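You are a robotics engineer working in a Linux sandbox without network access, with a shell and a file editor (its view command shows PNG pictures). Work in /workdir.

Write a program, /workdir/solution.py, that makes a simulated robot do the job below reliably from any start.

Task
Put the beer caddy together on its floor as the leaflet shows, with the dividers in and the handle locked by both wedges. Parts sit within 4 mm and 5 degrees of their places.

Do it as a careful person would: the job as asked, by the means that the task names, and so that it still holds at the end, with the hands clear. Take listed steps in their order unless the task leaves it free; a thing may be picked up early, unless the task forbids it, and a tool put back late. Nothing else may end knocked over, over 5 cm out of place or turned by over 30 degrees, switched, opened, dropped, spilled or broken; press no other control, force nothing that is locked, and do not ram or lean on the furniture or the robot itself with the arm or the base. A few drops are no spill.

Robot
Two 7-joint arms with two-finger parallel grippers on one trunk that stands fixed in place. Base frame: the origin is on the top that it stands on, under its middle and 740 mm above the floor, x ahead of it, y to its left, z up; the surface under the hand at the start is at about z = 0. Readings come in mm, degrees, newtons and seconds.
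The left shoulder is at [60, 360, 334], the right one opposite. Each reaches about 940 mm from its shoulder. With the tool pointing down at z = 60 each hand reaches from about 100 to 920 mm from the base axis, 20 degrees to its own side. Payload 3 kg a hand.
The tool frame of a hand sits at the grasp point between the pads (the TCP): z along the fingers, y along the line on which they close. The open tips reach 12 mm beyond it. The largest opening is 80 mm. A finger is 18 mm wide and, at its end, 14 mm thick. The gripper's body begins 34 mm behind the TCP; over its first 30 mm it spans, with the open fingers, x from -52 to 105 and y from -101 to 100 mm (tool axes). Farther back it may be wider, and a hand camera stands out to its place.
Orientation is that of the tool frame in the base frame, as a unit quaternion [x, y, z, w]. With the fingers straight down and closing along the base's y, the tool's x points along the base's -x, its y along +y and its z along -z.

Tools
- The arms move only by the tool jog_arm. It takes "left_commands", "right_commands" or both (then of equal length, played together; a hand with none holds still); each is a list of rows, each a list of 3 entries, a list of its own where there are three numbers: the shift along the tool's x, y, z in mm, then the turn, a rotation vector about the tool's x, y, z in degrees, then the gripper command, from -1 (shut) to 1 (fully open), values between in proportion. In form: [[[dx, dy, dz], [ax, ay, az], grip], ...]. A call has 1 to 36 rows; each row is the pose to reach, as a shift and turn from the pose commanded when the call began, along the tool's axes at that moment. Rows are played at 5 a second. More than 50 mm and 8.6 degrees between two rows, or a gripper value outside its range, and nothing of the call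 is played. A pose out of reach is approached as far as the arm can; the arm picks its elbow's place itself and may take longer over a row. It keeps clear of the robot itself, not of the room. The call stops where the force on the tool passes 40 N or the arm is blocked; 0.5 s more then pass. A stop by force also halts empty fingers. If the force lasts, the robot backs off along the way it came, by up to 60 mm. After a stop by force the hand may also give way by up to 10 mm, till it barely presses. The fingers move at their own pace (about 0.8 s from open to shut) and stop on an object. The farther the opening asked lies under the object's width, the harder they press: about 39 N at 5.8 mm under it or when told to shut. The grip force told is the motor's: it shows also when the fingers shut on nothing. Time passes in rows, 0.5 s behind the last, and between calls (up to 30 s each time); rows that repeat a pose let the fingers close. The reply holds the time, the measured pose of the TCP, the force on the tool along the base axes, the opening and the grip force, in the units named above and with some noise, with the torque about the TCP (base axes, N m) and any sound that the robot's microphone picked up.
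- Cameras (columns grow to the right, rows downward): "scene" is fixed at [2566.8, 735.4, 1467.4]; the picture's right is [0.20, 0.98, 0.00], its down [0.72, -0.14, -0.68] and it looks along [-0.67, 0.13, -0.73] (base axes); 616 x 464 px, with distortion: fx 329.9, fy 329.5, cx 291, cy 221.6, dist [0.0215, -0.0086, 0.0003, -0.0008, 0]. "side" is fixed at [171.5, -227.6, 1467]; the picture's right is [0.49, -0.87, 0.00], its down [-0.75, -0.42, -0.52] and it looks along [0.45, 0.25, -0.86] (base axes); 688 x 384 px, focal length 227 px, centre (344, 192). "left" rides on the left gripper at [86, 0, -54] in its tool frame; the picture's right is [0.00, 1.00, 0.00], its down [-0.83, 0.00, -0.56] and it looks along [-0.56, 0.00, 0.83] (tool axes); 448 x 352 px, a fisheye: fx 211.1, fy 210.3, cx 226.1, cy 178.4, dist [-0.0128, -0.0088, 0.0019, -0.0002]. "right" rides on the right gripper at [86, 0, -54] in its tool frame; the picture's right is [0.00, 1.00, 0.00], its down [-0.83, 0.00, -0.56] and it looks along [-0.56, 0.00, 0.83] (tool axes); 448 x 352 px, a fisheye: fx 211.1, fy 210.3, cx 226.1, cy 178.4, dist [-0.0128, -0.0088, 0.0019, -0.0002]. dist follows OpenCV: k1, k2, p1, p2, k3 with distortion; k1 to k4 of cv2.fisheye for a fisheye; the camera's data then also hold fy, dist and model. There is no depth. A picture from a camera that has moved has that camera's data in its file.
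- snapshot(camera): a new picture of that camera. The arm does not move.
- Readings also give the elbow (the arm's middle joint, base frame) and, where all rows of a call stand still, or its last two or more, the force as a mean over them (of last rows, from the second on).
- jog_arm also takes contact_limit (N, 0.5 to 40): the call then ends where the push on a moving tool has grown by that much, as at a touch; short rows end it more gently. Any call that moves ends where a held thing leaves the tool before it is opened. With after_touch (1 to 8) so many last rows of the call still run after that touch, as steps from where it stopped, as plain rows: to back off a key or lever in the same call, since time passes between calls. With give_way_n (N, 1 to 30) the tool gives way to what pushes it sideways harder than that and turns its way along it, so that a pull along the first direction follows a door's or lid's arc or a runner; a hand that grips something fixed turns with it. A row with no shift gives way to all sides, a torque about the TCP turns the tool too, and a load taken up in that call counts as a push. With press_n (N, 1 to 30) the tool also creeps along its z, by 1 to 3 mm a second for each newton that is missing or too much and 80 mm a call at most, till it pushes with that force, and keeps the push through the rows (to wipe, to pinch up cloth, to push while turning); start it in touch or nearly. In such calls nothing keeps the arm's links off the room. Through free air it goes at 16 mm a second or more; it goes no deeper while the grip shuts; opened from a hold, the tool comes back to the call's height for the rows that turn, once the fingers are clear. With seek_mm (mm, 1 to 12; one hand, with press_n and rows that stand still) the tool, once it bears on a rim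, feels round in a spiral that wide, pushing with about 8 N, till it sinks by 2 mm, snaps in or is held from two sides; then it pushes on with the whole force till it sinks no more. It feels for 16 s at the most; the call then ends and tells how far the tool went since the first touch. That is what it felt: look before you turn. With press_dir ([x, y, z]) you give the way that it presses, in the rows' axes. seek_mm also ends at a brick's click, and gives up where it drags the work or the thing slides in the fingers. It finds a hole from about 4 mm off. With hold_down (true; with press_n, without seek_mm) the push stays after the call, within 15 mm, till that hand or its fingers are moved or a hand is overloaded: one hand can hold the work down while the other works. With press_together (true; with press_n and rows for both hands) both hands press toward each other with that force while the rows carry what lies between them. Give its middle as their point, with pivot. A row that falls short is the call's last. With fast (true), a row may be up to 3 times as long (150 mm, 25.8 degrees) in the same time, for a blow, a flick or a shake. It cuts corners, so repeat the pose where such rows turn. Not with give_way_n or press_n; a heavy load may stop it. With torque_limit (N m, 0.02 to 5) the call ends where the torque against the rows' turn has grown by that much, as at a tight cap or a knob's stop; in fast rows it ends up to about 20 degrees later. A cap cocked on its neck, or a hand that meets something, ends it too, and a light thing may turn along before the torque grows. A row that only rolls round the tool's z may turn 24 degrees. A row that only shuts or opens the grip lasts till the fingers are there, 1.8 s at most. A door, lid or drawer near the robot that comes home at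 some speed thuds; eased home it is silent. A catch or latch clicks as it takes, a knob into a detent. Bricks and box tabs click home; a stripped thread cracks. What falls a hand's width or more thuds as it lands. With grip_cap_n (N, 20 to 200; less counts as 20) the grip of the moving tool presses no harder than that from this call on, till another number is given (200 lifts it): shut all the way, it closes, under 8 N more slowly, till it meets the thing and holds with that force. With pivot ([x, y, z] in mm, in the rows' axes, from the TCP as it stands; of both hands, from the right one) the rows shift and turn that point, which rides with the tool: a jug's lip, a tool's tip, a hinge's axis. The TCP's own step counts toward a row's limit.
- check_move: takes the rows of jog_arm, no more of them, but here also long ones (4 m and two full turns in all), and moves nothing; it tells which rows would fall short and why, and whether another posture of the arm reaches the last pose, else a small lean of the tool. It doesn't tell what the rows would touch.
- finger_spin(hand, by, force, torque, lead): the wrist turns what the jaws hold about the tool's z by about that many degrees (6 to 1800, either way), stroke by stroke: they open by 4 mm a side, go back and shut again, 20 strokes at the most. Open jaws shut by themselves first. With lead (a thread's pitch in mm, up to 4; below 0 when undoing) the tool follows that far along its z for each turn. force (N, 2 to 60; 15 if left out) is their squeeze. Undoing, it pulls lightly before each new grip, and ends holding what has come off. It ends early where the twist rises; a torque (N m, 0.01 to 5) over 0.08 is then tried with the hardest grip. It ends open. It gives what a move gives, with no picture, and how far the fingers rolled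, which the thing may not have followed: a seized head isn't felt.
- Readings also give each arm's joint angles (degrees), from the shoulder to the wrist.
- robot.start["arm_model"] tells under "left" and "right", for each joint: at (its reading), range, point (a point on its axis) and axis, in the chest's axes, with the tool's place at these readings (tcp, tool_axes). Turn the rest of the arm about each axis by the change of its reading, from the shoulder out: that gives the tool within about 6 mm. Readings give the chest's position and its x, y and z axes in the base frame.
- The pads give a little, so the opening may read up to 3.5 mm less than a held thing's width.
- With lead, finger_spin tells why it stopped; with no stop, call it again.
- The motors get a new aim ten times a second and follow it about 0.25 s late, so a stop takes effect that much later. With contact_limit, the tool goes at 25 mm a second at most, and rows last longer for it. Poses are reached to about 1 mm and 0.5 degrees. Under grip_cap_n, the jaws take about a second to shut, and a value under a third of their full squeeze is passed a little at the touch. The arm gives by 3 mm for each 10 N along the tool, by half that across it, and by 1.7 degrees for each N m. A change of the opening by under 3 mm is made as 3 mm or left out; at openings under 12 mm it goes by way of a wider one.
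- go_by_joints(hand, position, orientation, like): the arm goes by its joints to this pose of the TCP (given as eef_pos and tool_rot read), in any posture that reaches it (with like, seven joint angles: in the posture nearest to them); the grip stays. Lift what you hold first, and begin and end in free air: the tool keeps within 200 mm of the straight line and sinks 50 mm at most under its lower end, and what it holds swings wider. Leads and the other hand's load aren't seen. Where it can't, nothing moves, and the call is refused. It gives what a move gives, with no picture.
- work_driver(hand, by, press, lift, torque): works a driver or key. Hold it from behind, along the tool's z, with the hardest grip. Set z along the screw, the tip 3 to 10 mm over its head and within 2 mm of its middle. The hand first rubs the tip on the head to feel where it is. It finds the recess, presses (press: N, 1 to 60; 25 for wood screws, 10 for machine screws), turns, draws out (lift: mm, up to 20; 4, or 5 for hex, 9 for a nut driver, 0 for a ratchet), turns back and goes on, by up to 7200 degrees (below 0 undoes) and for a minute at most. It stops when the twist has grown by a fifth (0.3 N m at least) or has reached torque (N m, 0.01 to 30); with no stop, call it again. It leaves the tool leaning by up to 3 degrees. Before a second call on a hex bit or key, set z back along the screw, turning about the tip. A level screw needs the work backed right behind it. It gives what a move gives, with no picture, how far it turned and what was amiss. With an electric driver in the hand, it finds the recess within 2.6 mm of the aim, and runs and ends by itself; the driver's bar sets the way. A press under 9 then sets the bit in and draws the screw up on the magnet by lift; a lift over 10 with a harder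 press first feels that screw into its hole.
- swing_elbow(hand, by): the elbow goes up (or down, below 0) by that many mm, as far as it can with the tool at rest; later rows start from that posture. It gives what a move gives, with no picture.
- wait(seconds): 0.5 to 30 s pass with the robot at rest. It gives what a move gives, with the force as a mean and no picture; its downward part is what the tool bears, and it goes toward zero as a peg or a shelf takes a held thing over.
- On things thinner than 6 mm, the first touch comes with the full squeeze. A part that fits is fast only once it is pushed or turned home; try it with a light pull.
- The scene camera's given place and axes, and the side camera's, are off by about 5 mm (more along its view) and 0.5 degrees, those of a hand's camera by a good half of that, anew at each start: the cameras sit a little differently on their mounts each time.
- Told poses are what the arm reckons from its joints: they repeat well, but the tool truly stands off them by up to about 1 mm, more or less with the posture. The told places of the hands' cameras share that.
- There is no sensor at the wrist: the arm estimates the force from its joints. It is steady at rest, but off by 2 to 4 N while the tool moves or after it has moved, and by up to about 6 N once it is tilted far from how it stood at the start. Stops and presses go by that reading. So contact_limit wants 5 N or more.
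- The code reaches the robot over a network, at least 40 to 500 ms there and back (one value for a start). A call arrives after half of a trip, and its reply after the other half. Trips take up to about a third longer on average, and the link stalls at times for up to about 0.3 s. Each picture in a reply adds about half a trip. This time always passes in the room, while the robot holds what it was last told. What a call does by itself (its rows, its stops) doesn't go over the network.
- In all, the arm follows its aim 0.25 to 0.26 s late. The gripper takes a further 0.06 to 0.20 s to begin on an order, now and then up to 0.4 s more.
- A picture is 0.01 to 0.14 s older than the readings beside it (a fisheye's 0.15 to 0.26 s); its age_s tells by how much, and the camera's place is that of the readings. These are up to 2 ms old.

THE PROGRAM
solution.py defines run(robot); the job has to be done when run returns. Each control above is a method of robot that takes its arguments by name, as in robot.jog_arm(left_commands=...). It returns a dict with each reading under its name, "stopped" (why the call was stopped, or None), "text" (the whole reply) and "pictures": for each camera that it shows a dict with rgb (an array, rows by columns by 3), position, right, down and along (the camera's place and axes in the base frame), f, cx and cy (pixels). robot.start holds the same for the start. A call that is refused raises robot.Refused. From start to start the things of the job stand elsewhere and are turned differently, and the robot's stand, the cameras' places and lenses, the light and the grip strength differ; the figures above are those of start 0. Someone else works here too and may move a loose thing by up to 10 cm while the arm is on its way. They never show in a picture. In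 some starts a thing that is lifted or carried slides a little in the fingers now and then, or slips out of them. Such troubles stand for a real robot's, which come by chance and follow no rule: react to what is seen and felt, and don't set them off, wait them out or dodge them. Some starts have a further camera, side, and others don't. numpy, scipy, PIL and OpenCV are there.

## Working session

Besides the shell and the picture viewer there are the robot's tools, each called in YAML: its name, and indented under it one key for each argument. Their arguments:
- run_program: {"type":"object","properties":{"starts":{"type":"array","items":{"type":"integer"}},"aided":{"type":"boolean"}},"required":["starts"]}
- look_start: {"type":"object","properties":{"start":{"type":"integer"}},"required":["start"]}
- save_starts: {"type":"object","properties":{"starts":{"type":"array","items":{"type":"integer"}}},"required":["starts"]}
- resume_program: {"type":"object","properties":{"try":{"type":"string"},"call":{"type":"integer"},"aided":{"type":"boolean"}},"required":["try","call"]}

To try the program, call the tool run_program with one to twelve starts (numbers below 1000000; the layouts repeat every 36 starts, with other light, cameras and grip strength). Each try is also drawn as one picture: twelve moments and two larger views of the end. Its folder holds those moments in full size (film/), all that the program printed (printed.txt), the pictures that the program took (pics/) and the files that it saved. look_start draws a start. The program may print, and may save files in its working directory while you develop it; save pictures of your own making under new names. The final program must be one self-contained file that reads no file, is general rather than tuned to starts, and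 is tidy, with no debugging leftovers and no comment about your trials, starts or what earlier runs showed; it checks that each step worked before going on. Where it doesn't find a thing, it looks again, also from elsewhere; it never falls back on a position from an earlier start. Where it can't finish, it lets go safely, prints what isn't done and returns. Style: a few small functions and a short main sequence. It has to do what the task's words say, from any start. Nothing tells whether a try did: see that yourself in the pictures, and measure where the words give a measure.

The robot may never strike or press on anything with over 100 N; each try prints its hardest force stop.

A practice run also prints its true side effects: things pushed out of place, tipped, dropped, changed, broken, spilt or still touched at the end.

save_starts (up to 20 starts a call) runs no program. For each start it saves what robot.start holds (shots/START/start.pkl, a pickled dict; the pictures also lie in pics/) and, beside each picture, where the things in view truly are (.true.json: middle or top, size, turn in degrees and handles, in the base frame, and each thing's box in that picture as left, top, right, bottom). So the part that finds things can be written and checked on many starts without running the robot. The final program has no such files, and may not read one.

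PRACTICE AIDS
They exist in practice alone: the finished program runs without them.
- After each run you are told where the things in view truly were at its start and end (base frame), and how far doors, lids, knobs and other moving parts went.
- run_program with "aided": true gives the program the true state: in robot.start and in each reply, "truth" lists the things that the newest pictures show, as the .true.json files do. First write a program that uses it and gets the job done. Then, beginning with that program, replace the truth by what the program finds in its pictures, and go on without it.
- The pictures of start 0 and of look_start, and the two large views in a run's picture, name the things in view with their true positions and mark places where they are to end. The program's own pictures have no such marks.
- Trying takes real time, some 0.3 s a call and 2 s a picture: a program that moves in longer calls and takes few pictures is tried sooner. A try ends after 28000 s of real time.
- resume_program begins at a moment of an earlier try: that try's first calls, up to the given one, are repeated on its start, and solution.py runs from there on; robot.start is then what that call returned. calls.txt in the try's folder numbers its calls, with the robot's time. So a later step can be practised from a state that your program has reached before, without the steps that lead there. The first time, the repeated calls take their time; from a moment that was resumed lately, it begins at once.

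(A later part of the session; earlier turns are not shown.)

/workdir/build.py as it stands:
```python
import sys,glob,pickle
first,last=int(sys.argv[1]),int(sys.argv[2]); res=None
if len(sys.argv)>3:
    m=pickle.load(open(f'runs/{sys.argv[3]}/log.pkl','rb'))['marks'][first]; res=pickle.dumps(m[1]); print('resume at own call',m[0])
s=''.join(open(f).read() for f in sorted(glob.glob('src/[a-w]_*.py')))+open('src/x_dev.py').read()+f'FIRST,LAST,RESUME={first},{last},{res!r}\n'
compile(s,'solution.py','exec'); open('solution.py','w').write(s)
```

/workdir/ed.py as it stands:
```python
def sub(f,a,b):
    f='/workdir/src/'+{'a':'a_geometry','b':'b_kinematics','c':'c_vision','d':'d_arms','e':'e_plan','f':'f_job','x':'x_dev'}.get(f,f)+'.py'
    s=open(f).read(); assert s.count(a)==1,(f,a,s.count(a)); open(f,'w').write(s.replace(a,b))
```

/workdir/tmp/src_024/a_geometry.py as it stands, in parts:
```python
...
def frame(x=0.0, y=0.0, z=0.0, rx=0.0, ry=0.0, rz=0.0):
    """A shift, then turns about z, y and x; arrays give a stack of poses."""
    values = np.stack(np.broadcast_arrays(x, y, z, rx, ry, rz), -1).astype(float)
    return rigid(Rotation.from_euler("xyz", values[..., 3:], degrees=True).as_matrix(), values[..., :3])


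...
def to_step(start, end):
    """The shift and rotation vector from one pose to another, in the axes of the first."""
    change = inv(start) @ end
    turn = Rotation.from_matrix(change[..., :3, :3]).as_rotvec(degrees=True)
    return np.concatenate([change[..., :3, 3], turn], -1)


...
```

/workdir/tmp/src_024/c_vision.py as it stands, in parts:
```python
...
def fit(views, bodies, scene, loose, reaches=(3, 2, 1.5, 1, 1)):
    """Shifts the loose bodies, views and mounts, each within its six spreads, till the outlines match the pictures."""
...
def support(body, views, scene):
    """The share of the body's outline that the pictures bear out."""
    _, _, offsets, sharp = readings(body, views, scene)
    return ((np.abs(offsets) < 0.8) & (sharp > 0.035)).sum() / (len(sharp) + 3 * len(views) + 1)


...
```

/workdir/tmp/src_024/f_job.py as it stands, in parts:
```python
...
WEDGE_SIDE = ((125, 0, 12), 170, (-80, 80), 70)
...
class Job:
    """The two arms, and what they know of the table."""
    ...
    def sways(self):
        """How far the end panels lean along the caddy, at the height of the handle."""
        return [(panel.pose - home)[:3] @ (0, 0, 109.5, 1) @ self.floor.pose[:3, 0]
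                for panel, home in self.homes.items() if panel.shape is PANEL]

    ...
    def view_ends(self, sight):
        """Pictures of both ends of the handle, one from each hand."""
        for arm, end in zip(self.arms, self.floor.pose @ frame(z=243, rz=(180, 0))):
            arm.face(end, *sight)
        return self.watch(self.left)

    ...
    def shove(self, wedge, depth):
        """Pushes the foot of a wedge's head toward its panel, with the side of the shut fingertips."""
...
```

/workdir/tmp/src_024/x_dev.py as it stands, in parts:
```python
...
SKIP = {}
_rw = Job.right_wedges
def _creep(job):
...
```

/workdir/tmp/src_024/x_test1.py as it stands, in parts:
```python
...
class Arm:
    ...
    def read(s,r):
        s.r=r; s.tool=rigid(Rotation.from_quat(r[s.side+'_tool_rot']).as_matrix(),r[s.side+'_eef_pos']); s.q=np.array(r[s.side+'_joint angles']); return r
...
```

View /workdir/tmp/m.png

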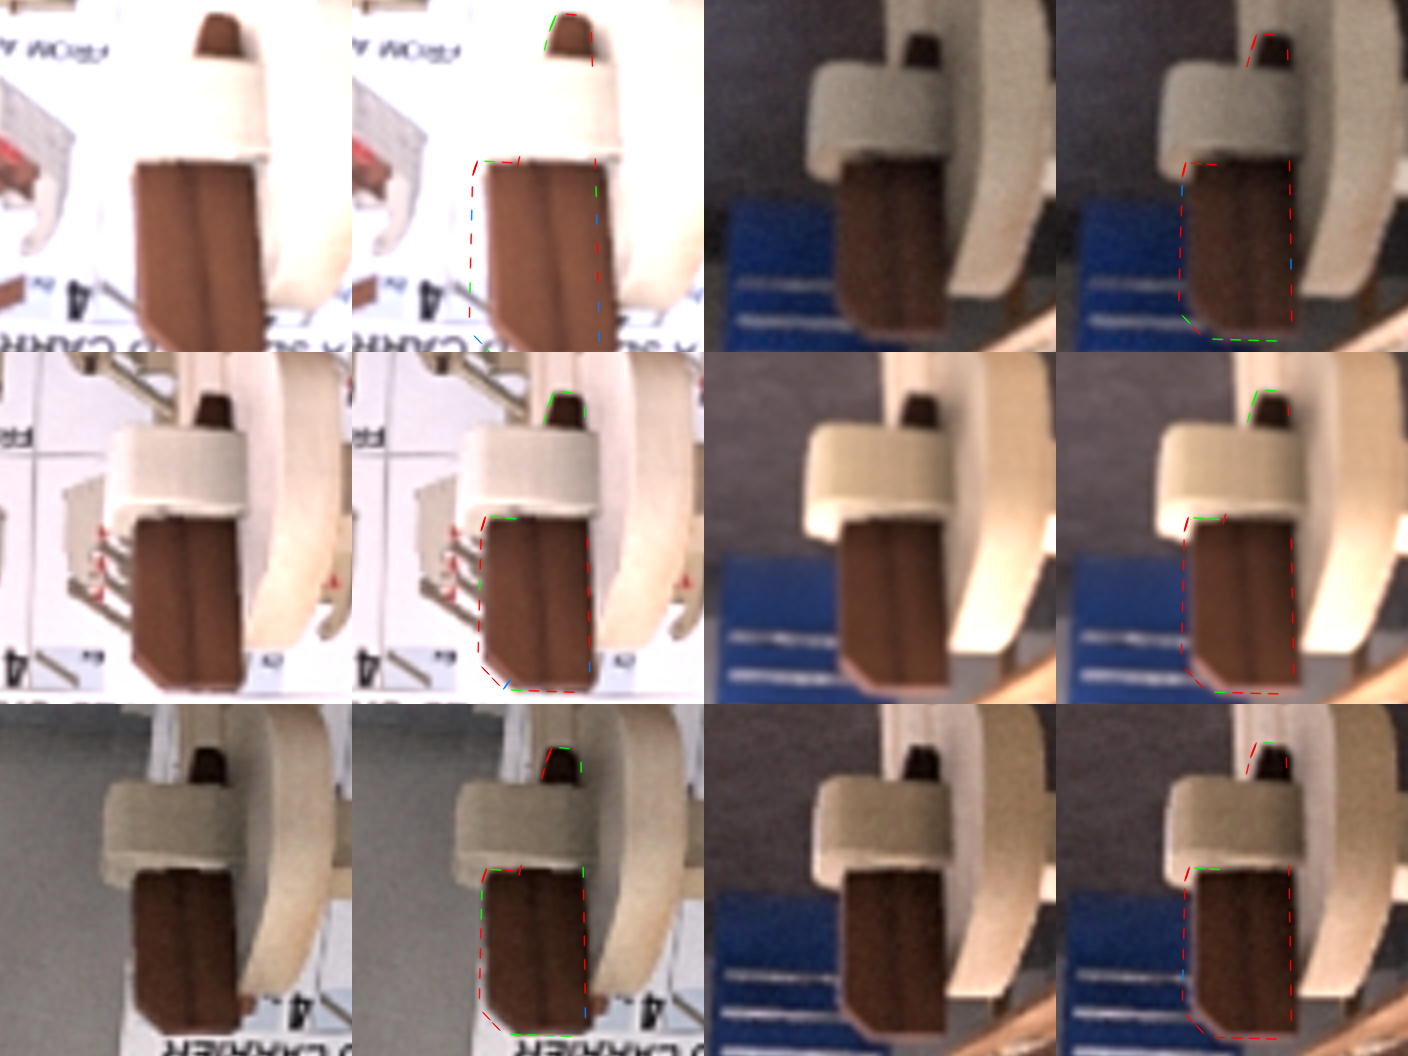

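```bash
cd /workdir && ls runs | tail -8 && ls runs/024_start46 && grep -n "centre\|slid\|shoved\|^wedge\|later\|TROUBLE\|== step 1[1-3]" runs/024_start46/printed.txt | cut -c1-170
```

```text
023_start43
023_start44
023_start45
023_start46
024_start46
024_start47
024_start48
024_start49
calls.txt
film
film.png
log.pkl
pics
printed.txt
solution.py
181:== step 11 handle call 665 clock 1191.2 cpu 321
197:== step 12 wedge call 716 clock 1278.9 cpu 341
198:centre 3.3 [6.1 3.3]
200:slid [-1.3  0.6  0.5] 0.0
201:centre -0.7 [-1.7  2.8]
212:== step 13 wedge call 774 clock 1390.9 cpu 360
213:centre -0.2 [-2.2  2.8]
225:centre 0.6 [-1.7  2.8]
226:shoved left [-1.8  2.4  0.7] [ 0.1 -0.4  0.2  0.0 -0.1  0.1]
227:shoved right [ 0.8  0.7 -0.8] [-0.2 -0.3 -0.0 -0.1  0.0 -0.0]
228:shoved left [-2.0 -0.5  0.8] [-0.3 -0.7 -0.0  0.1  0.1  0.1]
229:wedge [ 0.2 -0.1 -0.4  0.1 -5.9 -0.0] 0.84 [-2.2  2.2]
230:TROUBLE a wedge does not stand straight
232:shoved left [-2.7  0.3  0.5] [-0.1  0.5  0.1  0.2 -0.1 -0.0]
233:shoved right [ 1.1 -0.7  0.6] [ 0.3  0.1  0.0 -0.2 -0.0  0.2]
234:shoved left [-1.2  2.1  0.5] [ 0.1 -0.5 -0.1 -0.1  0.2  0.2]
235:wedge [-2.0 -0.1  0.1  0.0 -4.0 -0.0] 0.69 [-1.7  3.9]
236:TROUBLE a wedge does not stand straight
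237:shoved left [-2.2  1.9  1.6] [-0.4 -0.5 -0.1  0.1 -0.0  0.1]
238:shoved right [-0.2 -1.1 -0.2] [-0.0  0.2 -0.2  0.1 -0.0  0.2]
239:shoved left [-0.4  2.2  0.2] [ 0.2  0.3  0.2 -0.0  0.1  0.2]
240:wedge [-0.8 -0.0 -0.4  0.0 -4.0 -0.0] 0.68 [-1.7  1.7]
241:TROUBLE a wedge does not stand straight
242:shoved left [-2.3  1.7  1.6] [-0.1  0.3  0.3 -0.0 -0.0 -0.1]
243:shoved right [ 0.2 -0.2  0.4] [ 0.2  0.3  0.2 -0.2  0.1 -0.0]
244:shoved left [-2.6  0.6  1.1] [-0.1  0.6 -0.3 -0.1  0.1  0.2]
245:wedge [-1.9 -0.1 -0.2  0.0 -3.2 -0.0] 0.64 [-2.2  3.3]
246:wedge [-1.4 -0.0 -0.2 -0.1 -0.8 -0.1] 0.75 [-2.2  3.3]
247:later [-1.9 -0.1 -0.1  0.1 -3.2 -0.0]
248:later [-1.4 -0.0 -0.2 -0.1 -1.1 -0.1]
```

```bash
cd /workdir && cat dg.py; cat t_wv.py; ls runs/024_start46/pics | tail -5; ls runs/024_start46/pics | wc -l; tail -5 runs/024_start46/calls.txt | cut -c1-300
```

```text
import sys,glob,re
for d in sorted(glob.glob('/workdir/runs/'+sys.argv[1])):
    out=[]; 
    for l in open(d+'/printed.txt'):
        l=re.sub(r'head pan, tilt: \[.*?\] ?','',l)
        if re.fullmatch(r'\s+#\d+\s*',l): continue
        if m:=re.match(r'== step (\S+) .*call (\d+)',l): out.append(f'[{m[1]}@{m[2]}]')
        elif 'TROUBLE' in l or 'CRASH' in l or 'Stopped b' in l: out.append('!!'+l.split('TROUBLE')[-1].strip()[:40])
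        elif l.startswith('REFUSED'): out.append('R')
        elif m:=re.match(r'\s+#(\d+) (.*)',l): out.append('#'+m[1]+('t' if 'force on the tool changed' in l and 'heard' not in l else ' '+m[2][:70]))
        elif m:=re.search(r'lag (\S+) sway \[(.*?)\]',l):
            if float(m[1])>=3.2 or max([abs(float(x)) for x in m[2].split()]+[0])>=8: out.append(f'lag{m[1]}'+(f'sw{[round(float(x)) for x in m[2].split()]}' if max([abs(float(x)) for x in m[2].split()]+[0])>=8 else ''))
        elif m:=re.search(r'in hand (\S+) \[(.*?)\]',l):
            v=[float(x) for x in m[2].split()]
            if max(map(abs,v))>4 or float(m[1])<.42: out.append(f'hand{m[1]}{[round(x) for x in v]}'.replace(' ',''))
        elif m:=re.search(r'placed \[(.*?)\] (\S+)',l):
            v=[float(x) for x in m[1].split()]
            if max(map(abs,v))>2.5 or float(m[2])<.45: out.append(f'placed{m[2]}{[round(x) for x in v]}'.replace(' ',''))
        elif l.startswith(('pressed','centre','slid','wedge','later')): out.append(re.sub(' +',' ',l.strip()))
    print(d.split('/')[-1],re.sub(r'(\[\S+@\d+\] )+(?=\[\S+@)','',' '.join(out)).replace('R R','RR').replace('R R','RR'))
from lg import *
ims=[]
for run in sys.argv[1:]:
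    L=Log(run); n=L.snaps()[-2]
    V=[L.view(n),L.view(n+1)]; B,built,_=L.scene(n+2); H=L.log[n+1]['state']['homes']
    fit(V,built,B,{v:ARM_ERROR for v in V},(3,2,1.5,1))
    for v,w in zip(V,sorted((b for b in built if b.shape is WEDGE),key=lambda b:b.place[0])):
        w.pose=H[B.index(w)]; S=44; c=v.project(w.place).astype(int).clip(S,(448-S,352-S)); crop=(c[0]-S,c[1]-S,c[0]+S,c[1]+S)
        ims+=[overlay(v,[],B,4,crop,gain=1.3),overlay(v,[w],B,4,crop,gain=1.3)]
mont(ims,'tmp/m.png',1,4)
984_right.png
987_right.json
987_right.png
990_right.json
990_right.png
506
1014 1911.8 s go_by_joints
1015 1913.4 s jog_arm
1016 1914.2 s jog_arm
1017 1916.9 s go_by_joints
1018 1917.7 s jog_arm
```

```bash
cd /workdir && for d in runs/02[1-4]_*; do echo -n "$(basename $d) "; awk '/== step 11/{f=1} /== step 12/{f=0} f' $d/printed.txt | grep -o "sway \[[^]]*\]" | sed 's/sway //' | tr -s ' ' | tr '\n' ' '; echo -n " | "; grep -o "^centre.*\|^slid\|== step 1[23]" $d/printed.txt | sed 's/centre //;s/== step //' | tr -s ' ' | tr '\n' ' '; echo; done | cut -c1-260
```

```text
021_start23  | 
021_start31 [1.1 1.7] [11.0 9.9] [11.0 9.4] [11.0 0.0] [11.0 0.6]  | 12 0.7 [2.2 0.0] 13 0.7 [1.1 0.6] 0.7 [1.1 0.0] 
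021_start32 [-1.1 0.0] [6.1 7.2] [9.4 8.3] [8.8 7.7] [8.8 1.1]  | 12 -0.0 [6.1 0.0] slid -0.7 [-0.6 -8.3] slid 3.5 [ 0.6 -3.3] slid -0.0 [-0.6 0.0] 13 -0.0 [0.0 0.0] -0.7 [-0.6 0.0] 
021_start33 [0.0 0.0] [0.6 0.0] [ 0.0 -0.6] [ 1.7 -1.1] [ 0.0 -1.7]  | 12 0.7 [-0.6 0.6] 13 2.1 [-0.6 1.7] slid 0.0 [1.7 1.1] 0.7 [1.1 1.1] 
021_start34 [-1.1 -1.7] [-1.1 -0.6] [0.0 0.0] [8.3 8.3] [8.8 8.3]  | 12 0.7 [4.4 1.1] slid -0.0 [-1.1 0.6] 13 -0.0 [-1.1 1.1] -0.0 [-0.6 1.1] 
021_start35  | 
022_start35 [-1.1 0.6] [1.1 2.2] [ 1.7 -1.1] [7.7 5.5] [ 9.9 -1.1]  | 12 0.7 [0.0 1.1] 13 0.7 [0.0 1.1] 0.7 [0.0 0.6] 
022_start36 [-0.6 -1.7] [-0.6 -2.2] [-1.1 0.0] [-1.1 -1.1] [ 7.2 -1.7]  | 12 2.8 [-2.2 2.2] slid -28.0 [-1.1 1.7] slid 25.2 [0.0 3.3] slid 1.4 [-2.2 2.2] 13 2.1 [-2.2 2.2] slid 0.0 [0.6 2.2] 1.4 [-0.6 2.2] 
022_start37 [0.6 1.1] [2.8 3.9] [9.9 8.8] [10.5 8.8] [9.9 0.6]  | 12 -0.7 [8.3 3.9] slid 0.7 [-0.6 0.6] 13 -0.0 [0.0 0.0] 0.7 [0.0 0.0] 
022_start38 [-1.1 0.0] [17.0 12.7] [9.9 9.4] [10.5 9.4] [10.5 0.6] [9.9 0.0]  | 12 0.7 [4.4 1.7] slid 0.0 [0.6 0.6] 13 0.0 [0.6 0.6] 0.0 [0.0 0.6] 
022_start39 [ 0.0 -1.7] [10.5 6.6] [9.9 7.2] [9.9 5.0] [9.9 4.4]  | 12 0.7 [ 1.7 -2.8] 13 0.7 [1.1 1.7] 1.4 [1.1 1.7] 
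022_start40 [-0.6 -0.6] [-0.6 -0.6] [8.8 8.3] [9.4 8.8] [8.8 8.3]  | 12 1.4 [3.3 1.1] slid 0.0 [-0.6 0.6] 13 0.0 [-1.1 0.6] 0.0 [-1.7 1.1] 
023_start41 [-0.6 0.6] [1.7 3.9] [9.4 9.4] [9.9 9.4] [9.9 9.4]  | 12 0.5 [ 1.1 -0.6] 13 2.6 [0.0 2.2] slid 1.3 [1.1 0.0] 0.6 [0.6 1.1] 
023_start42 [0.0 1.7] [9.9 9.9] [10.5 11.0] [11.0 8.3] [11.6 10.5]  | 12 0.4 [ 1.7 -1.1] 13 1.7 [1.1 0.0] 2.0 [1.1 0.6] 
023_start43 [-0.6 -1.7] [-0.6 -1.7] [-0.6 -1.1] [-0.6 -1.7] [-0.6 -1.7]  | 12 1.0 [-1.7 0.6] 13 1.3 [-1.7 1.1] 1.7 [-1.7 1.1] 
023_start44 [ 0.0 -0.6] [ 0.0 -0.6] [ 1.1 -1.1] [ 0.6 -1.1] [3.9 0.0]  | 12 1.0 [-0.6 1.1] 13 1.3 [-0.6 1.7] 1.6 [-0.6 1.7] 
023_start45 [-1.1 0.0] [8.8 8.8] [9.4 9.4] [9.9 9.4] [9.4 8.8]  | 12 0.0 [ 1.7 -3.3] slid 0.5 [-0.6 1.1] 13 0.8 [0.0 1.1] 1.2 [0.0 1.1] 
023_start46 [-0.6 -2.2] [-0.6 -2.2] [-0.6 3.9] [8.3 5.0] [8.8 7.2]  | 12 1.8 [6.1 2.8] slid 3.4 [-1.7 -0.6] slid -0.6 [-3.9 -6.6] slid -0.2 [-3.9 -7.2] slid slid 0.3 [-3.9 2.2] slid -25.0 [-2.2 -1.7] slid 23.7 [-2.8 -6.1] slid slid 24.2 [-2.8 3.3] slid -22.9 [
024_start46 [ 0.0 -1.7] [ 0.0 -1.7] [6.1 8.3] [15.9 8.3] [9.4 9.9] [9.4 6.6]  | 12 3.3 [6.1 3.3] slid -0.7 [-1.7 2.8] 13 -0.2 [-2.2 2.8] 0.6 [-1.7 2.8] 
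024_start47 [-1.1 -1.1] [-1.1 0.6] [-1.1 -0.6] [ 8.8 -1.1] [ 7.7 -0.6]  | 12 -0.6 [-1.1 0.0] 13 1.0 [-1.1 1.1] 1.3 [-1.1 1.7] 
024_start48 [ 0.0 -0.6] [ 0.0 -0.6] [0.0 0.0] [0.0 0.0] [0.6 1.1]  | 12 0.5 [-1.7 1.1] 13 -0.0 [-1.1 1.1] 0.5 [-1.1 1.1] 
024_start49 [-1.1 0.0] [-0.6 -0.6] [8.3 8.8] [9.4 9.4] [9.4 6.6]  | 12 -0.1 [0.0 1.1] 13 -0.3 [0.0 1.1] -0.6 [-0.6 1.1] 
```

```bash
cd /workdir && python - <<'E'
s=open('src/x_dev.py').read()
i=s.index('_rw = Job.right_wedges')
s=s[:i]+'''def _variants(job):
    def show(tag):
        views = job.view_ends(WEDGE_SIDE)
        out = []
        for wedge in job.built[-2:]:
            wedge.pose = job.homes[wedge] @ frame(ry=-2)
            fit(views, [wedge], job.scene, {wedge: (1.5, 0.3, 0.5, 0.5, 4, 0.5)})
            out.append((to_step(job.homes[wedge], wedge.pose)[[0, 2, 4]], round(support(wedge, views, job.scene), 2)))
        handle = job.built[-3]
        print('VAR', tag, *[f'{a} {b}' for a, b in out], np.array(job.sways()), to_step(job.homes[handle], handle.pose)[0].round(1))
    show('before')
    for depths in [(4.5, 4, 2.3), (12, 12, 2.3), (4.5, 4, 2.3), (8, 8, 2.3), (12, 12, 6, 4, 2.3), (3, 3), (12, 12, 2.3), (4.5, 4, 2.3)]:
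        for wedge, depth in zip(job.built[-2:] * 3, depths):
            job.shove(wedge, depth)
        show(depths)
Job.right_wedges = _variants
'''
open('src/x_dev.py','w').write(s)
E
python build.py 0 14 && echo ok
```

```text
ok
```

```bash
cd /workdir && python - <<'E'
from ed import sub
sub('f',"frame((20, 12, -depth), 0, (50, 0, 0))","frame((24, 16, -depth), 0, (50, 0, 0))")
E
python build.py 0 14
```

```text
(no output)
```

run_program:
  starts: [46,50]

```text
start 46: the program ran to its end; ended at 2112 s after 1204 calls; force stops 0; side effects: none; picture: runs/025_start46/film.png
truly, at the start (base frame, mm): end panel middle [850.0, -300.0, 145.0], turned 90.0 degrees; side slat middle [820.0, -110.0, 23.0], turned -90.0 degrees; side slat middle [782.0, -110.0, 23.0], turned -90.0 degrees; side slat middle [744.0, -110.0, 23.0], turned -90.0 degrees; short divider middle [875.0, -130.0, 49.0], turned -90.0 degrees; walnut wedge middle [730.0, -285.0, 36.0], turned 0.0 degrees; end panel middle [270.0, -300.0, 145.0], turned 90.0 degrees; side slat middle [376.0, -110.0, 23.0], turned -90.0 degrees; side slat middle [338.0, -110.0, 23.0], turned -90.0 degrees; side slat middle [267.0, -149.0, 19.0], turned -96.0 degrees; short divider middle [921.0, -130.0, 49.0], turned -90.0 degrees; walnut wedge middle [390.0, -285.0, 36.0], turned -180.0 degrees; long divider middle [225.0, -120.0, 52.0], turned -90.0 degrees; handle bar middle [574.0, 22.0, 9.0], turned 179.0 degrees; caddy leaflet middle [542.0, -427.0, 133.0], turned 179.0 degrees; caddy floor middle [560.0, -165.0, 9.0], turned 180.0 degrees
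truly, at the end (base frame, mm): end panel middle [668.0, -165.0, 143.0], turned 180.0 degrees; side slat middle [561.0, -93.0, 113.0], turned 180.0 degrees; side slat middle [561.0, -237.0, 113.0], turned 0.0 degrees; side slat middle [561.0, -237.0, 75.0], turned 0.0 degrees; short divider middle [595.0, -165.0, 63.0], turned -90.0 degrees; end panel middle [452.0, -164.0, 143.0], turned 0.0 degrees; side slat middle [561.0, -94.0, 37.0], turned 0.0 degrees; side slat middle [561.0, -237.0, 37.0], turned 180.0 degrees; side slat middle [561.0, -94.0, 75.0], turned 180.0 degrees; short divider middle [526.0, -165.0, 63.0], turned -90.0 degrees; walnut wedge middle [435.0, -164.0, 262.0], turned 180.0 degrees; long divider middle [560.0, -165.0, 60.0], turned -180.0 degrees; handle bar middle [561.0, -164.0, 252.0], turned 180.0 degrees
3.3  2.2]
TROUBLE no wedge is in sight
[0.34, 0.19, 0.19] [0.23, 0.23, 0.22] centre -0.3 [-3.9  2.8]
width 19.5 force [-0.7 -1.4 -0.3]
slid [-0.5  0.1 -0.5] 0.0
centre 0.2 [-3.9  3.9]
TROUBLE no wedge is in sight
[0.22, 0.22, 0.19] [0.17, 0.17, 0.16] centre -3.3 [-2.8  4.4]
width 19.5 force [ 0.9 -0.2  0.9]
slid [-0.5 -0.7 -0.4] 0.0
centre 0.3 [-2.2  3.3]
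TROUBLE no wedge is in sight
Stopped because no wedge is in sight. Not done: wedge.
cpu 411 
--------------------------------------------------------------------------------------------------------------------------------------------------------------------------------------------------------------------------------------------------------------------------------------------------------------------------------------------------------------------------------------------------------------------------------------------------------------------------------------------------------------------------------------------------------------------------------------------------------------------------------------------------------------------------------------------------------------------------------------------------------------------------------------------------------------------------------------------------------------------------------------------------------------------------------------------------------------------------------------------------------------------------------------------------------------------------------------------------------------------------------------------------------------------------------------------------------------------------------------------------------------------------------------------------------------------------------------------------------------------------------------------------------------------------------------------------------------------------------------------------------------------------------------------------------------------------------------------------------------------------------------------------------------------------------------------------------------------------------------------------------------------------------------------------------------------------------------------------------------------------------------------------------------------------------------------------------------------------------------------------------------------------------------------------------------------------------------------------------------------------------

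start 50: the program ran to its end; ended at 1812 s after 1004 calls; force stops 0; side effects: none; picture: runs/025_start50/film.png
truly, at the start (base frame, mm): end panel middle [850.0, -300.0, 145.0], turned 90.0 degrees; side slat middle [820.0, -110.0, 23.0], turned -90.0 degrees; side slat middle [782.0, -110.0, 23.0], turned -90.0 degrees; side slat middle [744.0, -110.0, 23.0], turned -90.0 degrees; short divider middle [875.0, -130.0, 49.0], turned -90.0 degrees; walnut wedge middle [730.0, -285.0, 36.0], turned 0.0 degrees; end panel middle [270.0, -300.0, 145.0], turned 90.0 degrees; side slat middle [376.0, -110.0, 23.0], turned -90.0 degrees; side slat middle [338.0, -110.0, 23.0], turned -90.0 degrees; side slat middle [300.0, -110.0, 23.0], turned -90.0 degrees; short divider middle [921.0, -130.0, 49.0], turned -90.0 degrees; walnut wedge middle [390.0, -285.0, 36.0], turned -180.0 degrees; long divider middle [225.0, -120.0, 52.0], turned -90.0 degrees; handle bar middle [554.0, -26.0, 9.0], turned -175.0 degrees; caddy leaflet middle [548.0, -440.0, 133.0], turned -178.0 degrees; caddy floor middle [560.0, -165.0, 9.0], turned 180.0 degrees
truly, at the end (base frame, mm): end panel middle [667.0, -165.0, 143.0], turned 180.0 degrees; side slat middle [560.0, -94.0, 75.0], turned 180.0 degrees; side slat middle [559.0, -237.0, 113.0], turned 180.0 degrees; side slat middle [560.0, -237.0, 75.0], turned 0.0 degrees; short divider middle [595.0, -166.0, 63.0], turned -90.0 degrees; walnut wedge middle [683.0, -165.0, 262.0], turned 0.0 degrees; end panel middle [452.0, -165.0, 143.0], turned 0.0 degrees; side slat middle [560.0, -93.0, 37.0], turned 180.0 degrees; side slat middle [560.0, -237.0, 37.0], turned 180.0 degrees; side slat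 middle [559.0, -94.0, 113.0], turned 0.0 degrees; short divider middle [527.0, -165.0, 63.0], turned -90.0 degrees; walnut wedge middle [435.0, -165.0, 262.0], turned 180.0 degrees; long divider middle [561.0, -165.0, 60.0], turned 0.0 degrees; handle bar middle [559.0, -165.0, 252.0], turned -180.0 degrees
 -0.4] [-0.3 -0.7 -0.6 -0.2 -0.1 -0.2]
shoved left [ 0.3 -1.2 -0.7] [ 0.2  0.1  0.0 -0.1 -0.2 -0.1]
VAR (12, 12, 2.3) [-0.2  0.1 -0.9] 0.77 [-1.0 -0.3 -0.8] 0.65 [-1.1  0.6] -1.1
shoved left [ 0.8  0.3 -0.3] [ 0.4 -0.1 -0.2 -0.1 -0.3  0.0]
shoved right [ 0.4 -0.1  0.5] [ 0.5 -0.3  0.4 -0.2 -0.1 -0.1]
shoved left [-0.8  0.7  1.7] [-0.5  0.1  0.2  0.0  0.0 -0.1]
VAR (4.5, 4, 2.3) [-0.0 -0.0 -1.5] 0.77 [-0.4 -0.3 -6.3] 0.56 [-2.8  0.6] -1.2
cpu 274 
-------------------------------------------------------------------------------------------------------------------------------------------------------------------------------------------------------------------------------------------------------------------------------------------------------------------------------------------------------------------------------------------------------------------------------------------------------------------------------------------------------------------------------------------------------------------------------------------------------------------------------------------------------------------------------------------------------------------------------------------------------------------------------------------------------------------------------------------------------------------------------------------------------------------------------------------------------------------------------------------------------------------------------------------------------------------------------------------------------------------------------------------------------------------------------------------------------------------------------------------------------------------------------------------------------------------------------------------------------------------------------------------------------------------------------------------------------------------------------------------------------------------------------------------------------------------------------------------------------------------------------------------------------------------------------------------------------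-------------------------------------------------------------------------------------------------------------------------------------------------------------------------------------------------------------------------------------------------------------------------------------------------------------------------------------------------------------------------------------------------------------------------
```

```bash
cd /workdir; python dg.py '025*'; grep VAR runs/025_start50/printed.txt; awk '/== step 13/{f=1} f' runs/025_start46/printed.txt | sed 's/head pan, tilt: \[[^]]*\]//' | cut -c1-200 | head -40
```

```text
025_start46 [3@188] RRR #239t [4@248] RRR #302t [6@371] hand0.58[-1,0,0,0,6,0] lag11.7 !!the part does not go in [8@517] #526 stopped in row 9 (left hand): the held thing left the tool; the comman !!the part slipped out of the fingers #595t lag5.8 #607t lag116.7 #613t lag112.5 #619t lag110.1 #625t lag108.3 [9@651] hand0.63[-4,1,-14,0,3,0] #677t lag17.2 #683t lag17.2 [11@763] lag0.8sw[9, 5] lag0.1sw[8, 6] [12@810] centre 4.2 [2.2 2.2] slid [0.2 2.9 0.3] 0.0 centre -3.8 [-3.3 -6.6] slid [-0.1 3.8 0.8] 0.0 centre 0.3 [0.0 0.0] placed0.44[0,0,0,0,0,0] #882t pressed [-0.5 1.3 3.6] 0.2 [13@884] centre 2.8 [-3.9 2.8] slid [-0.2 2.2 1.7] 0.0 centre 0.1 [-3.3 -0.6] !!no wedge is in sight slid [-0.8 0.0 0.1] 0.0 centre -0.4 [-3.3 2.2] !!no wedge is in sight !!no wedge is in sight slid [-0.5 0.1 -0.5] 0.0 centre 0.2 [-3.9 3.9] !!no wedge is in sight slid [-0.5 -0.7 -0.4] 0.0 centre 0.3 [-2.2 3.3] !!no wedge is in sight !!Stopped because no wedge is in sight. No
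025_start50 [2@144] #179t [4@245] RRR #298t [6@363] R [12@662] centre 0.1 [-1.1 1.1] #702t pressed [1.1 2.5 3.0] 0.4 [13@704] centre 0.4 [-1.1 1.1] pressed [-0.3 -0.7 13.2] 0.3 centre 1.0 [-1.7 1.1]
VAR before [ 0.8  0.0 -3.5] 0.78 [ 0.5 -0.5 -3.6] 0.72 [-1.1  0.6] -0.0
VAR (4.5, 4, 2.3) [-0.2 -0.0 -2.4] 0.78 [-1.1 -0.3 -1.1] 0.73 [-1.7  1.1] -0.1
VAR (12, 12, 2.3) [ 0.1  0.1 -0.6] 0.8 [-1.1 -0.4 -1.0] 0.65 [-1.1  0.0] -1.1
VAR (4.5, 4, 2.3) [ 0.0  0.0 -3.6] 0.79 [-1.6 -0.1 -0.3] 0.7 [-1.7  1.1] -0.9
VAR (8, 8, 2.3) [-0.4  0.0 -1.1] 0.78 [-1.6 -0.4 -2.0] 0.75 [-2.2  0.6] -0.7
VAR (12, 12, 6, 4, 2.3) [ 0.2 -0.0 -2.8] 0.74 [-1.6 -0.4 -1.5] 0.71 [-2.2  0.6] -1.2
VAR (3, 3) [ 0.2 -0.1 -2.1] 0.77 [-2.2 -0.2 -0.5] 0.71 [-2.2  0.6] -1.3
VAR (12, 12, 2.3) [-0.2  0.1 -0.9] 0.77 [-1.0 -0.3 -0.8] 0.65 [-1.1  0.6] -1.1
VAR (4.5, 4, 2.3) [-0.0 -0.0 -1.5] 0.77 [-0.4 -0.3 -6.3] 0.56 [-2.8  0.6] -1.2
== step 13 wedge call 884 clock 1532.9 cpu 339
centre 2.8 [-3.9  2.8]
width 19.5 force [-0.2  2.2  1.1]
slid [-0.2  2.2  1.7] 0.0
centre 0.1 [-3.3 -0.6]
TROUBLE no wedge is in sight
[0.21, 0.2, 0.17] [0.21, 0.19, 0.19] centre 0.1 [-3.9 -0.6]
width 19.5 force [-1.4 -0.6  0.7]
slid [-0.8  0.0  0.1] 0.0
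centre -0.4 [-3.3  2.2]
TROUBLE no wedge is in sight
[0.3, 0.28, 0.22] [0.21, 0.21, 0.2] centre -0.3 [-3.3  2.2]
TROUBLE no wedge is in sight
[0.34, 0.19, 0.19] [0.23, 0.23, 0.22] centre -0.3 [-3.9  2.8]
width 19.5 force [-0.7 -1.4 -0.3]
slid [-0.5  0.1 -0.5] 0.0
centre 0.2 [-3.9  3.9]
TROUBLE no wedge is in sight
[0.22, 0.22, 0.19] [0.17, 0.17, 0.16] centre -3.3 [-2.8  4.4]
width 19.5 force [ 0.9 -0.2  0.9]
slid [-0.5 -0.7 -0.4] 0.0
centre 0.3 [-2.2  3.3]
TROUBLE no wedge is in sight
Stopped because no wedge is in sight. Not done: wedge.
cpu 411 
--------------------------------------------------------------------------------------------------------------------------------------------------------------------------------------------------------
```

View /workdir/runs/025_start46/film.png

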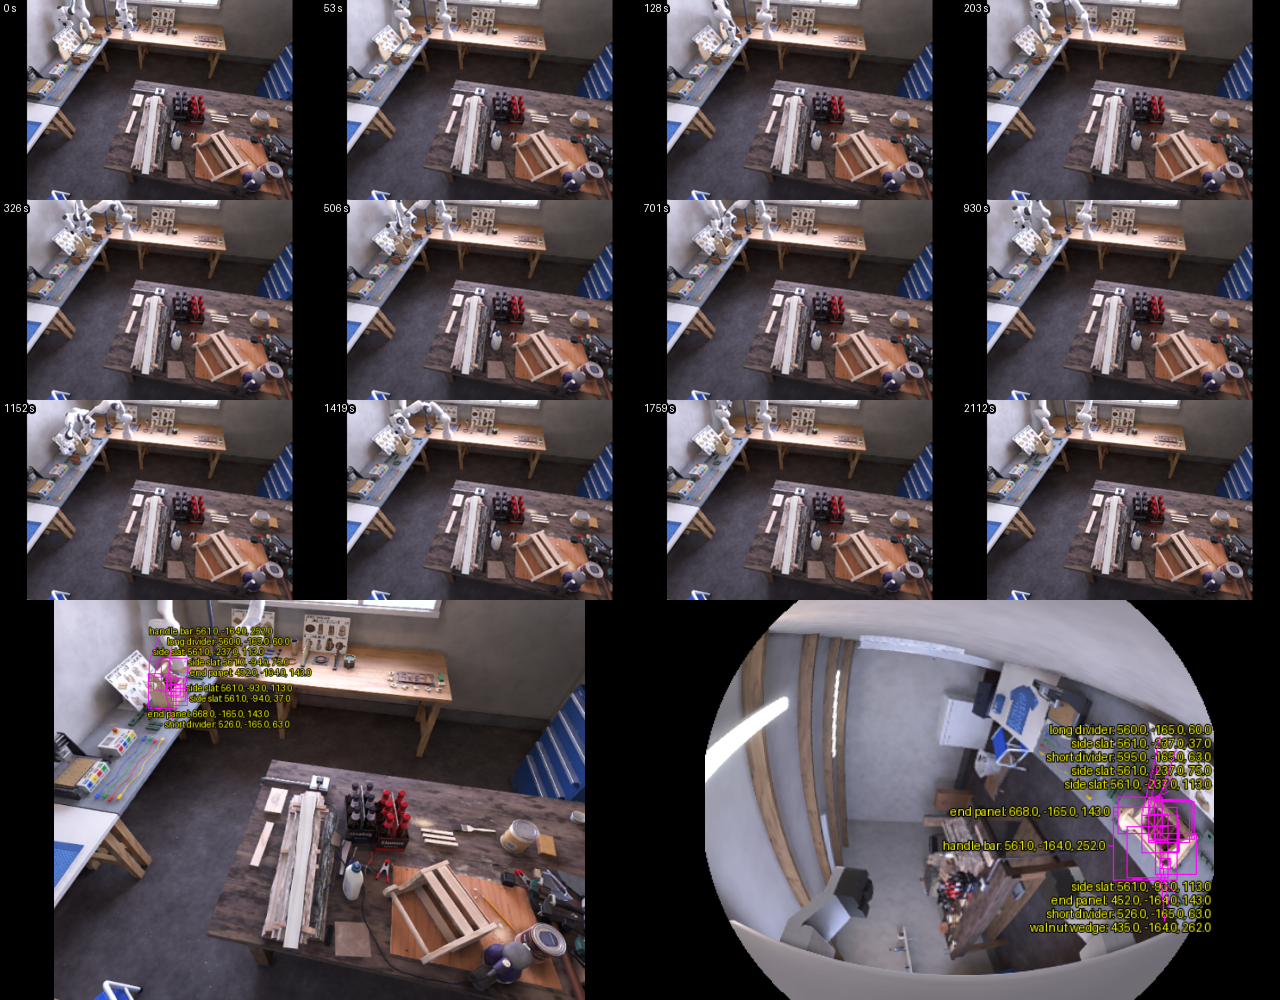

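```bash
cd /workdir && grep -n "again\|FOUND\|TROUBLE\|== step" runs/025_start46/printed.txt | cut -c1-700 | head -40; cat lg.py; cat p.sh
```

```text
2:FOUND [('FLOOR', 560.1, -165.0, 9.0), ('LEAFLET', 543.2, -407.9, 137.3), ('PANEL', 269.9, -299.2, 146.0), ('PANEL', 849.7, -300.4, 145.7), ('HANDLE', 574.4, 21.3, 8.9), ('SLAT', 376.2, -110.5, 22.8), ('SLAT', 338.3, -110.8, 22.9), ('SLAT', 819.3, -110.6, 23.9), ('SLAT', 781.5, -110.5, 23.6), ('SLAT', 743.8, -110.6, 23.3), ('SLAT', 267.3, -149.1, 19.1), ('LONG', 228.5, -119.3, 51.1), ('SHORT', 874.4, -130.4, 48.7), ('SHORT', 921.4, -130.9, 48.6), ('WEDGE', 389.3, -284.4, 35.9), ('WEDGE', 730.5, -285.6, 35.8)]
3:== step -1 handle call 52 clock 87.3 cpu 39
9:== step 0 end panel call 74 clock 150.9 cpu 45
20:== step 1 end panel call 109 clock 196.3 cpu 50
31:== step 2 slat call 144 clock 251.5 cpu 62
44:== step 3 slat call 188 clock 327.4 cpu 80
63:== step 4 slat call 248 clock 422.6 cpu 96
82:== step 5 slat call 311 clock 519.7 cpu 111
97:== step 6 slat call 371 clock 621.4 cpu 129
111:TROUBLE the part does not go in
122:== step 7 slat call 461 clock 769.3 cpu 160
137:== step 8 long divider call 517 clock 863.3 cpu 173
141:TROUBLE the part slipped out of the fingers
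142:again [ 541.9 -408.8  135.7] 0.93
143:again [551.8  30.9   9.2] 0.93
144:again [ 229.5 -121.2   50.9] 0.68
145:again [ 874.1 -130.7   48.6] 0.7
146:again [ 920.4 -130.6   48.4] 0.78
147:again [ 390.1 -284.1   35.9] 0.61
148:again [ 730.4 -284.7   35.8] 0.39
176:== step 9 short divider call 651 clock 1132.8 cpu 258
196:== step 10 short divider call 708 clock 1220.3 cpu 284
211:== step 11 handle call 763 clock 1312.2 cpu 303
225:== step 12 wedge call 810 clock 1394.6 cpu 318
243:== step 13 wedge call 884 clock 1532.9 cpu 339
248:TROUBLE no wedge is in sight
253:TROUBLE no wedge is in sight
255:TROUBLE no wedge is in sight
260:TROUBLE no wedge is in sight
265:TROUBLE no wedge is in sight
from dev import *
SHAPES = dict(FLOOR=FLOOR, LEAFLET=LEAFLET, PANEL=PANEL, SLAT=SLAT, LONG=LONG, SHORT=SHORT, HANDLE=HANDLE, WEDGE=WEDGE)
class Log:
    def __init__(s,run):
        s.dir=glob.glob(f'/workdir/runs/{run}')[0]; d=pickle.load(open(s.dir+'/log.pkl','rb')); s.log=d['log']; s.marks=d['marks']
    def scene(s,n):
        st=s.log[n-1]['state']; B=[Body(SHAPES[a],p) for a,p,_ in st['scene']]
        return B,[b for b,x in zip(B,st['scene']) if x[2]],{k:B[a['load']] for k,a in st['arms'].items() if a['load'] is not None}
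    def view(s,n,M=None):
        e=s.log[n-1]; k=e['kw']['camera']; A=e['state']['arms']
        m=M[k] if M else Mount()
        if not M: m.pose=A[k]['mount']
        v=View(e['reply']['pictures'][k],m,[b for a in A.values() for b in hand_bodies(a['tool'],a['width'])]+[Body(WRIST,a['tool']) for j,a in A.items() if j!=k]); v.side=k; v.n=n; v.tool=A[k]['tool']; return v
    def snaps(s,a=1,b=10**6): return [n for n,e in enumerate(s.log,1) if e['name']=='snapshot' and a<=n<=b]
    def show(s,a,b):
        for n in range(a,min(b,len(s.log))+1):
            e=s.log[n-1]; r=e.get('reply',{}); kw=e['kw']
            if e['name']=='snapshot': print(n,'snap',kw['camera']); continue
            k=kw.get('hand') or ('left' if 'left_commands' in kw else 'right')
            if not r: print(n,e['name'],'REFUSED',np.round(kw.get('like',0))); continue
            print(n,'/'.join(e['where'][-3:]),k[0],r['clock'],np.round(r[k+'_eef_pos'],1),'q',np.round(r[k+'_joint angles']).astype(int),'F',np.array(r[k+'_contact_force']),'w',r[k+'_grip_width'],r[k+'_finger_force'],(r['stopped'] or '')[:40])
if __name__=='__main__':
    Log(sys.argv[1]).show(int(sys.argv[2]),int(sys.argv[3]))
def high(run):
    from tr import truth
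    L=Log(run); M={'left':Mount(),'right':Mount()}; V=[L.view(n,M) for n in L.snaps()[:8]]
    return V,M,true_bodies(truth(int(run.split('start')[1])%36))
#!/bin/bash
# p.sh RUN FROMSTEP [lines]
sed -n "/== step $2 /,\$p" runs/$1/printed.txt | grep -v "^again" | sed 's/the force on the tool changed by as much as was asked.*/touch/; s/; the commanded pose.*//' | cut -c1-190 | head -${3:-30}
```

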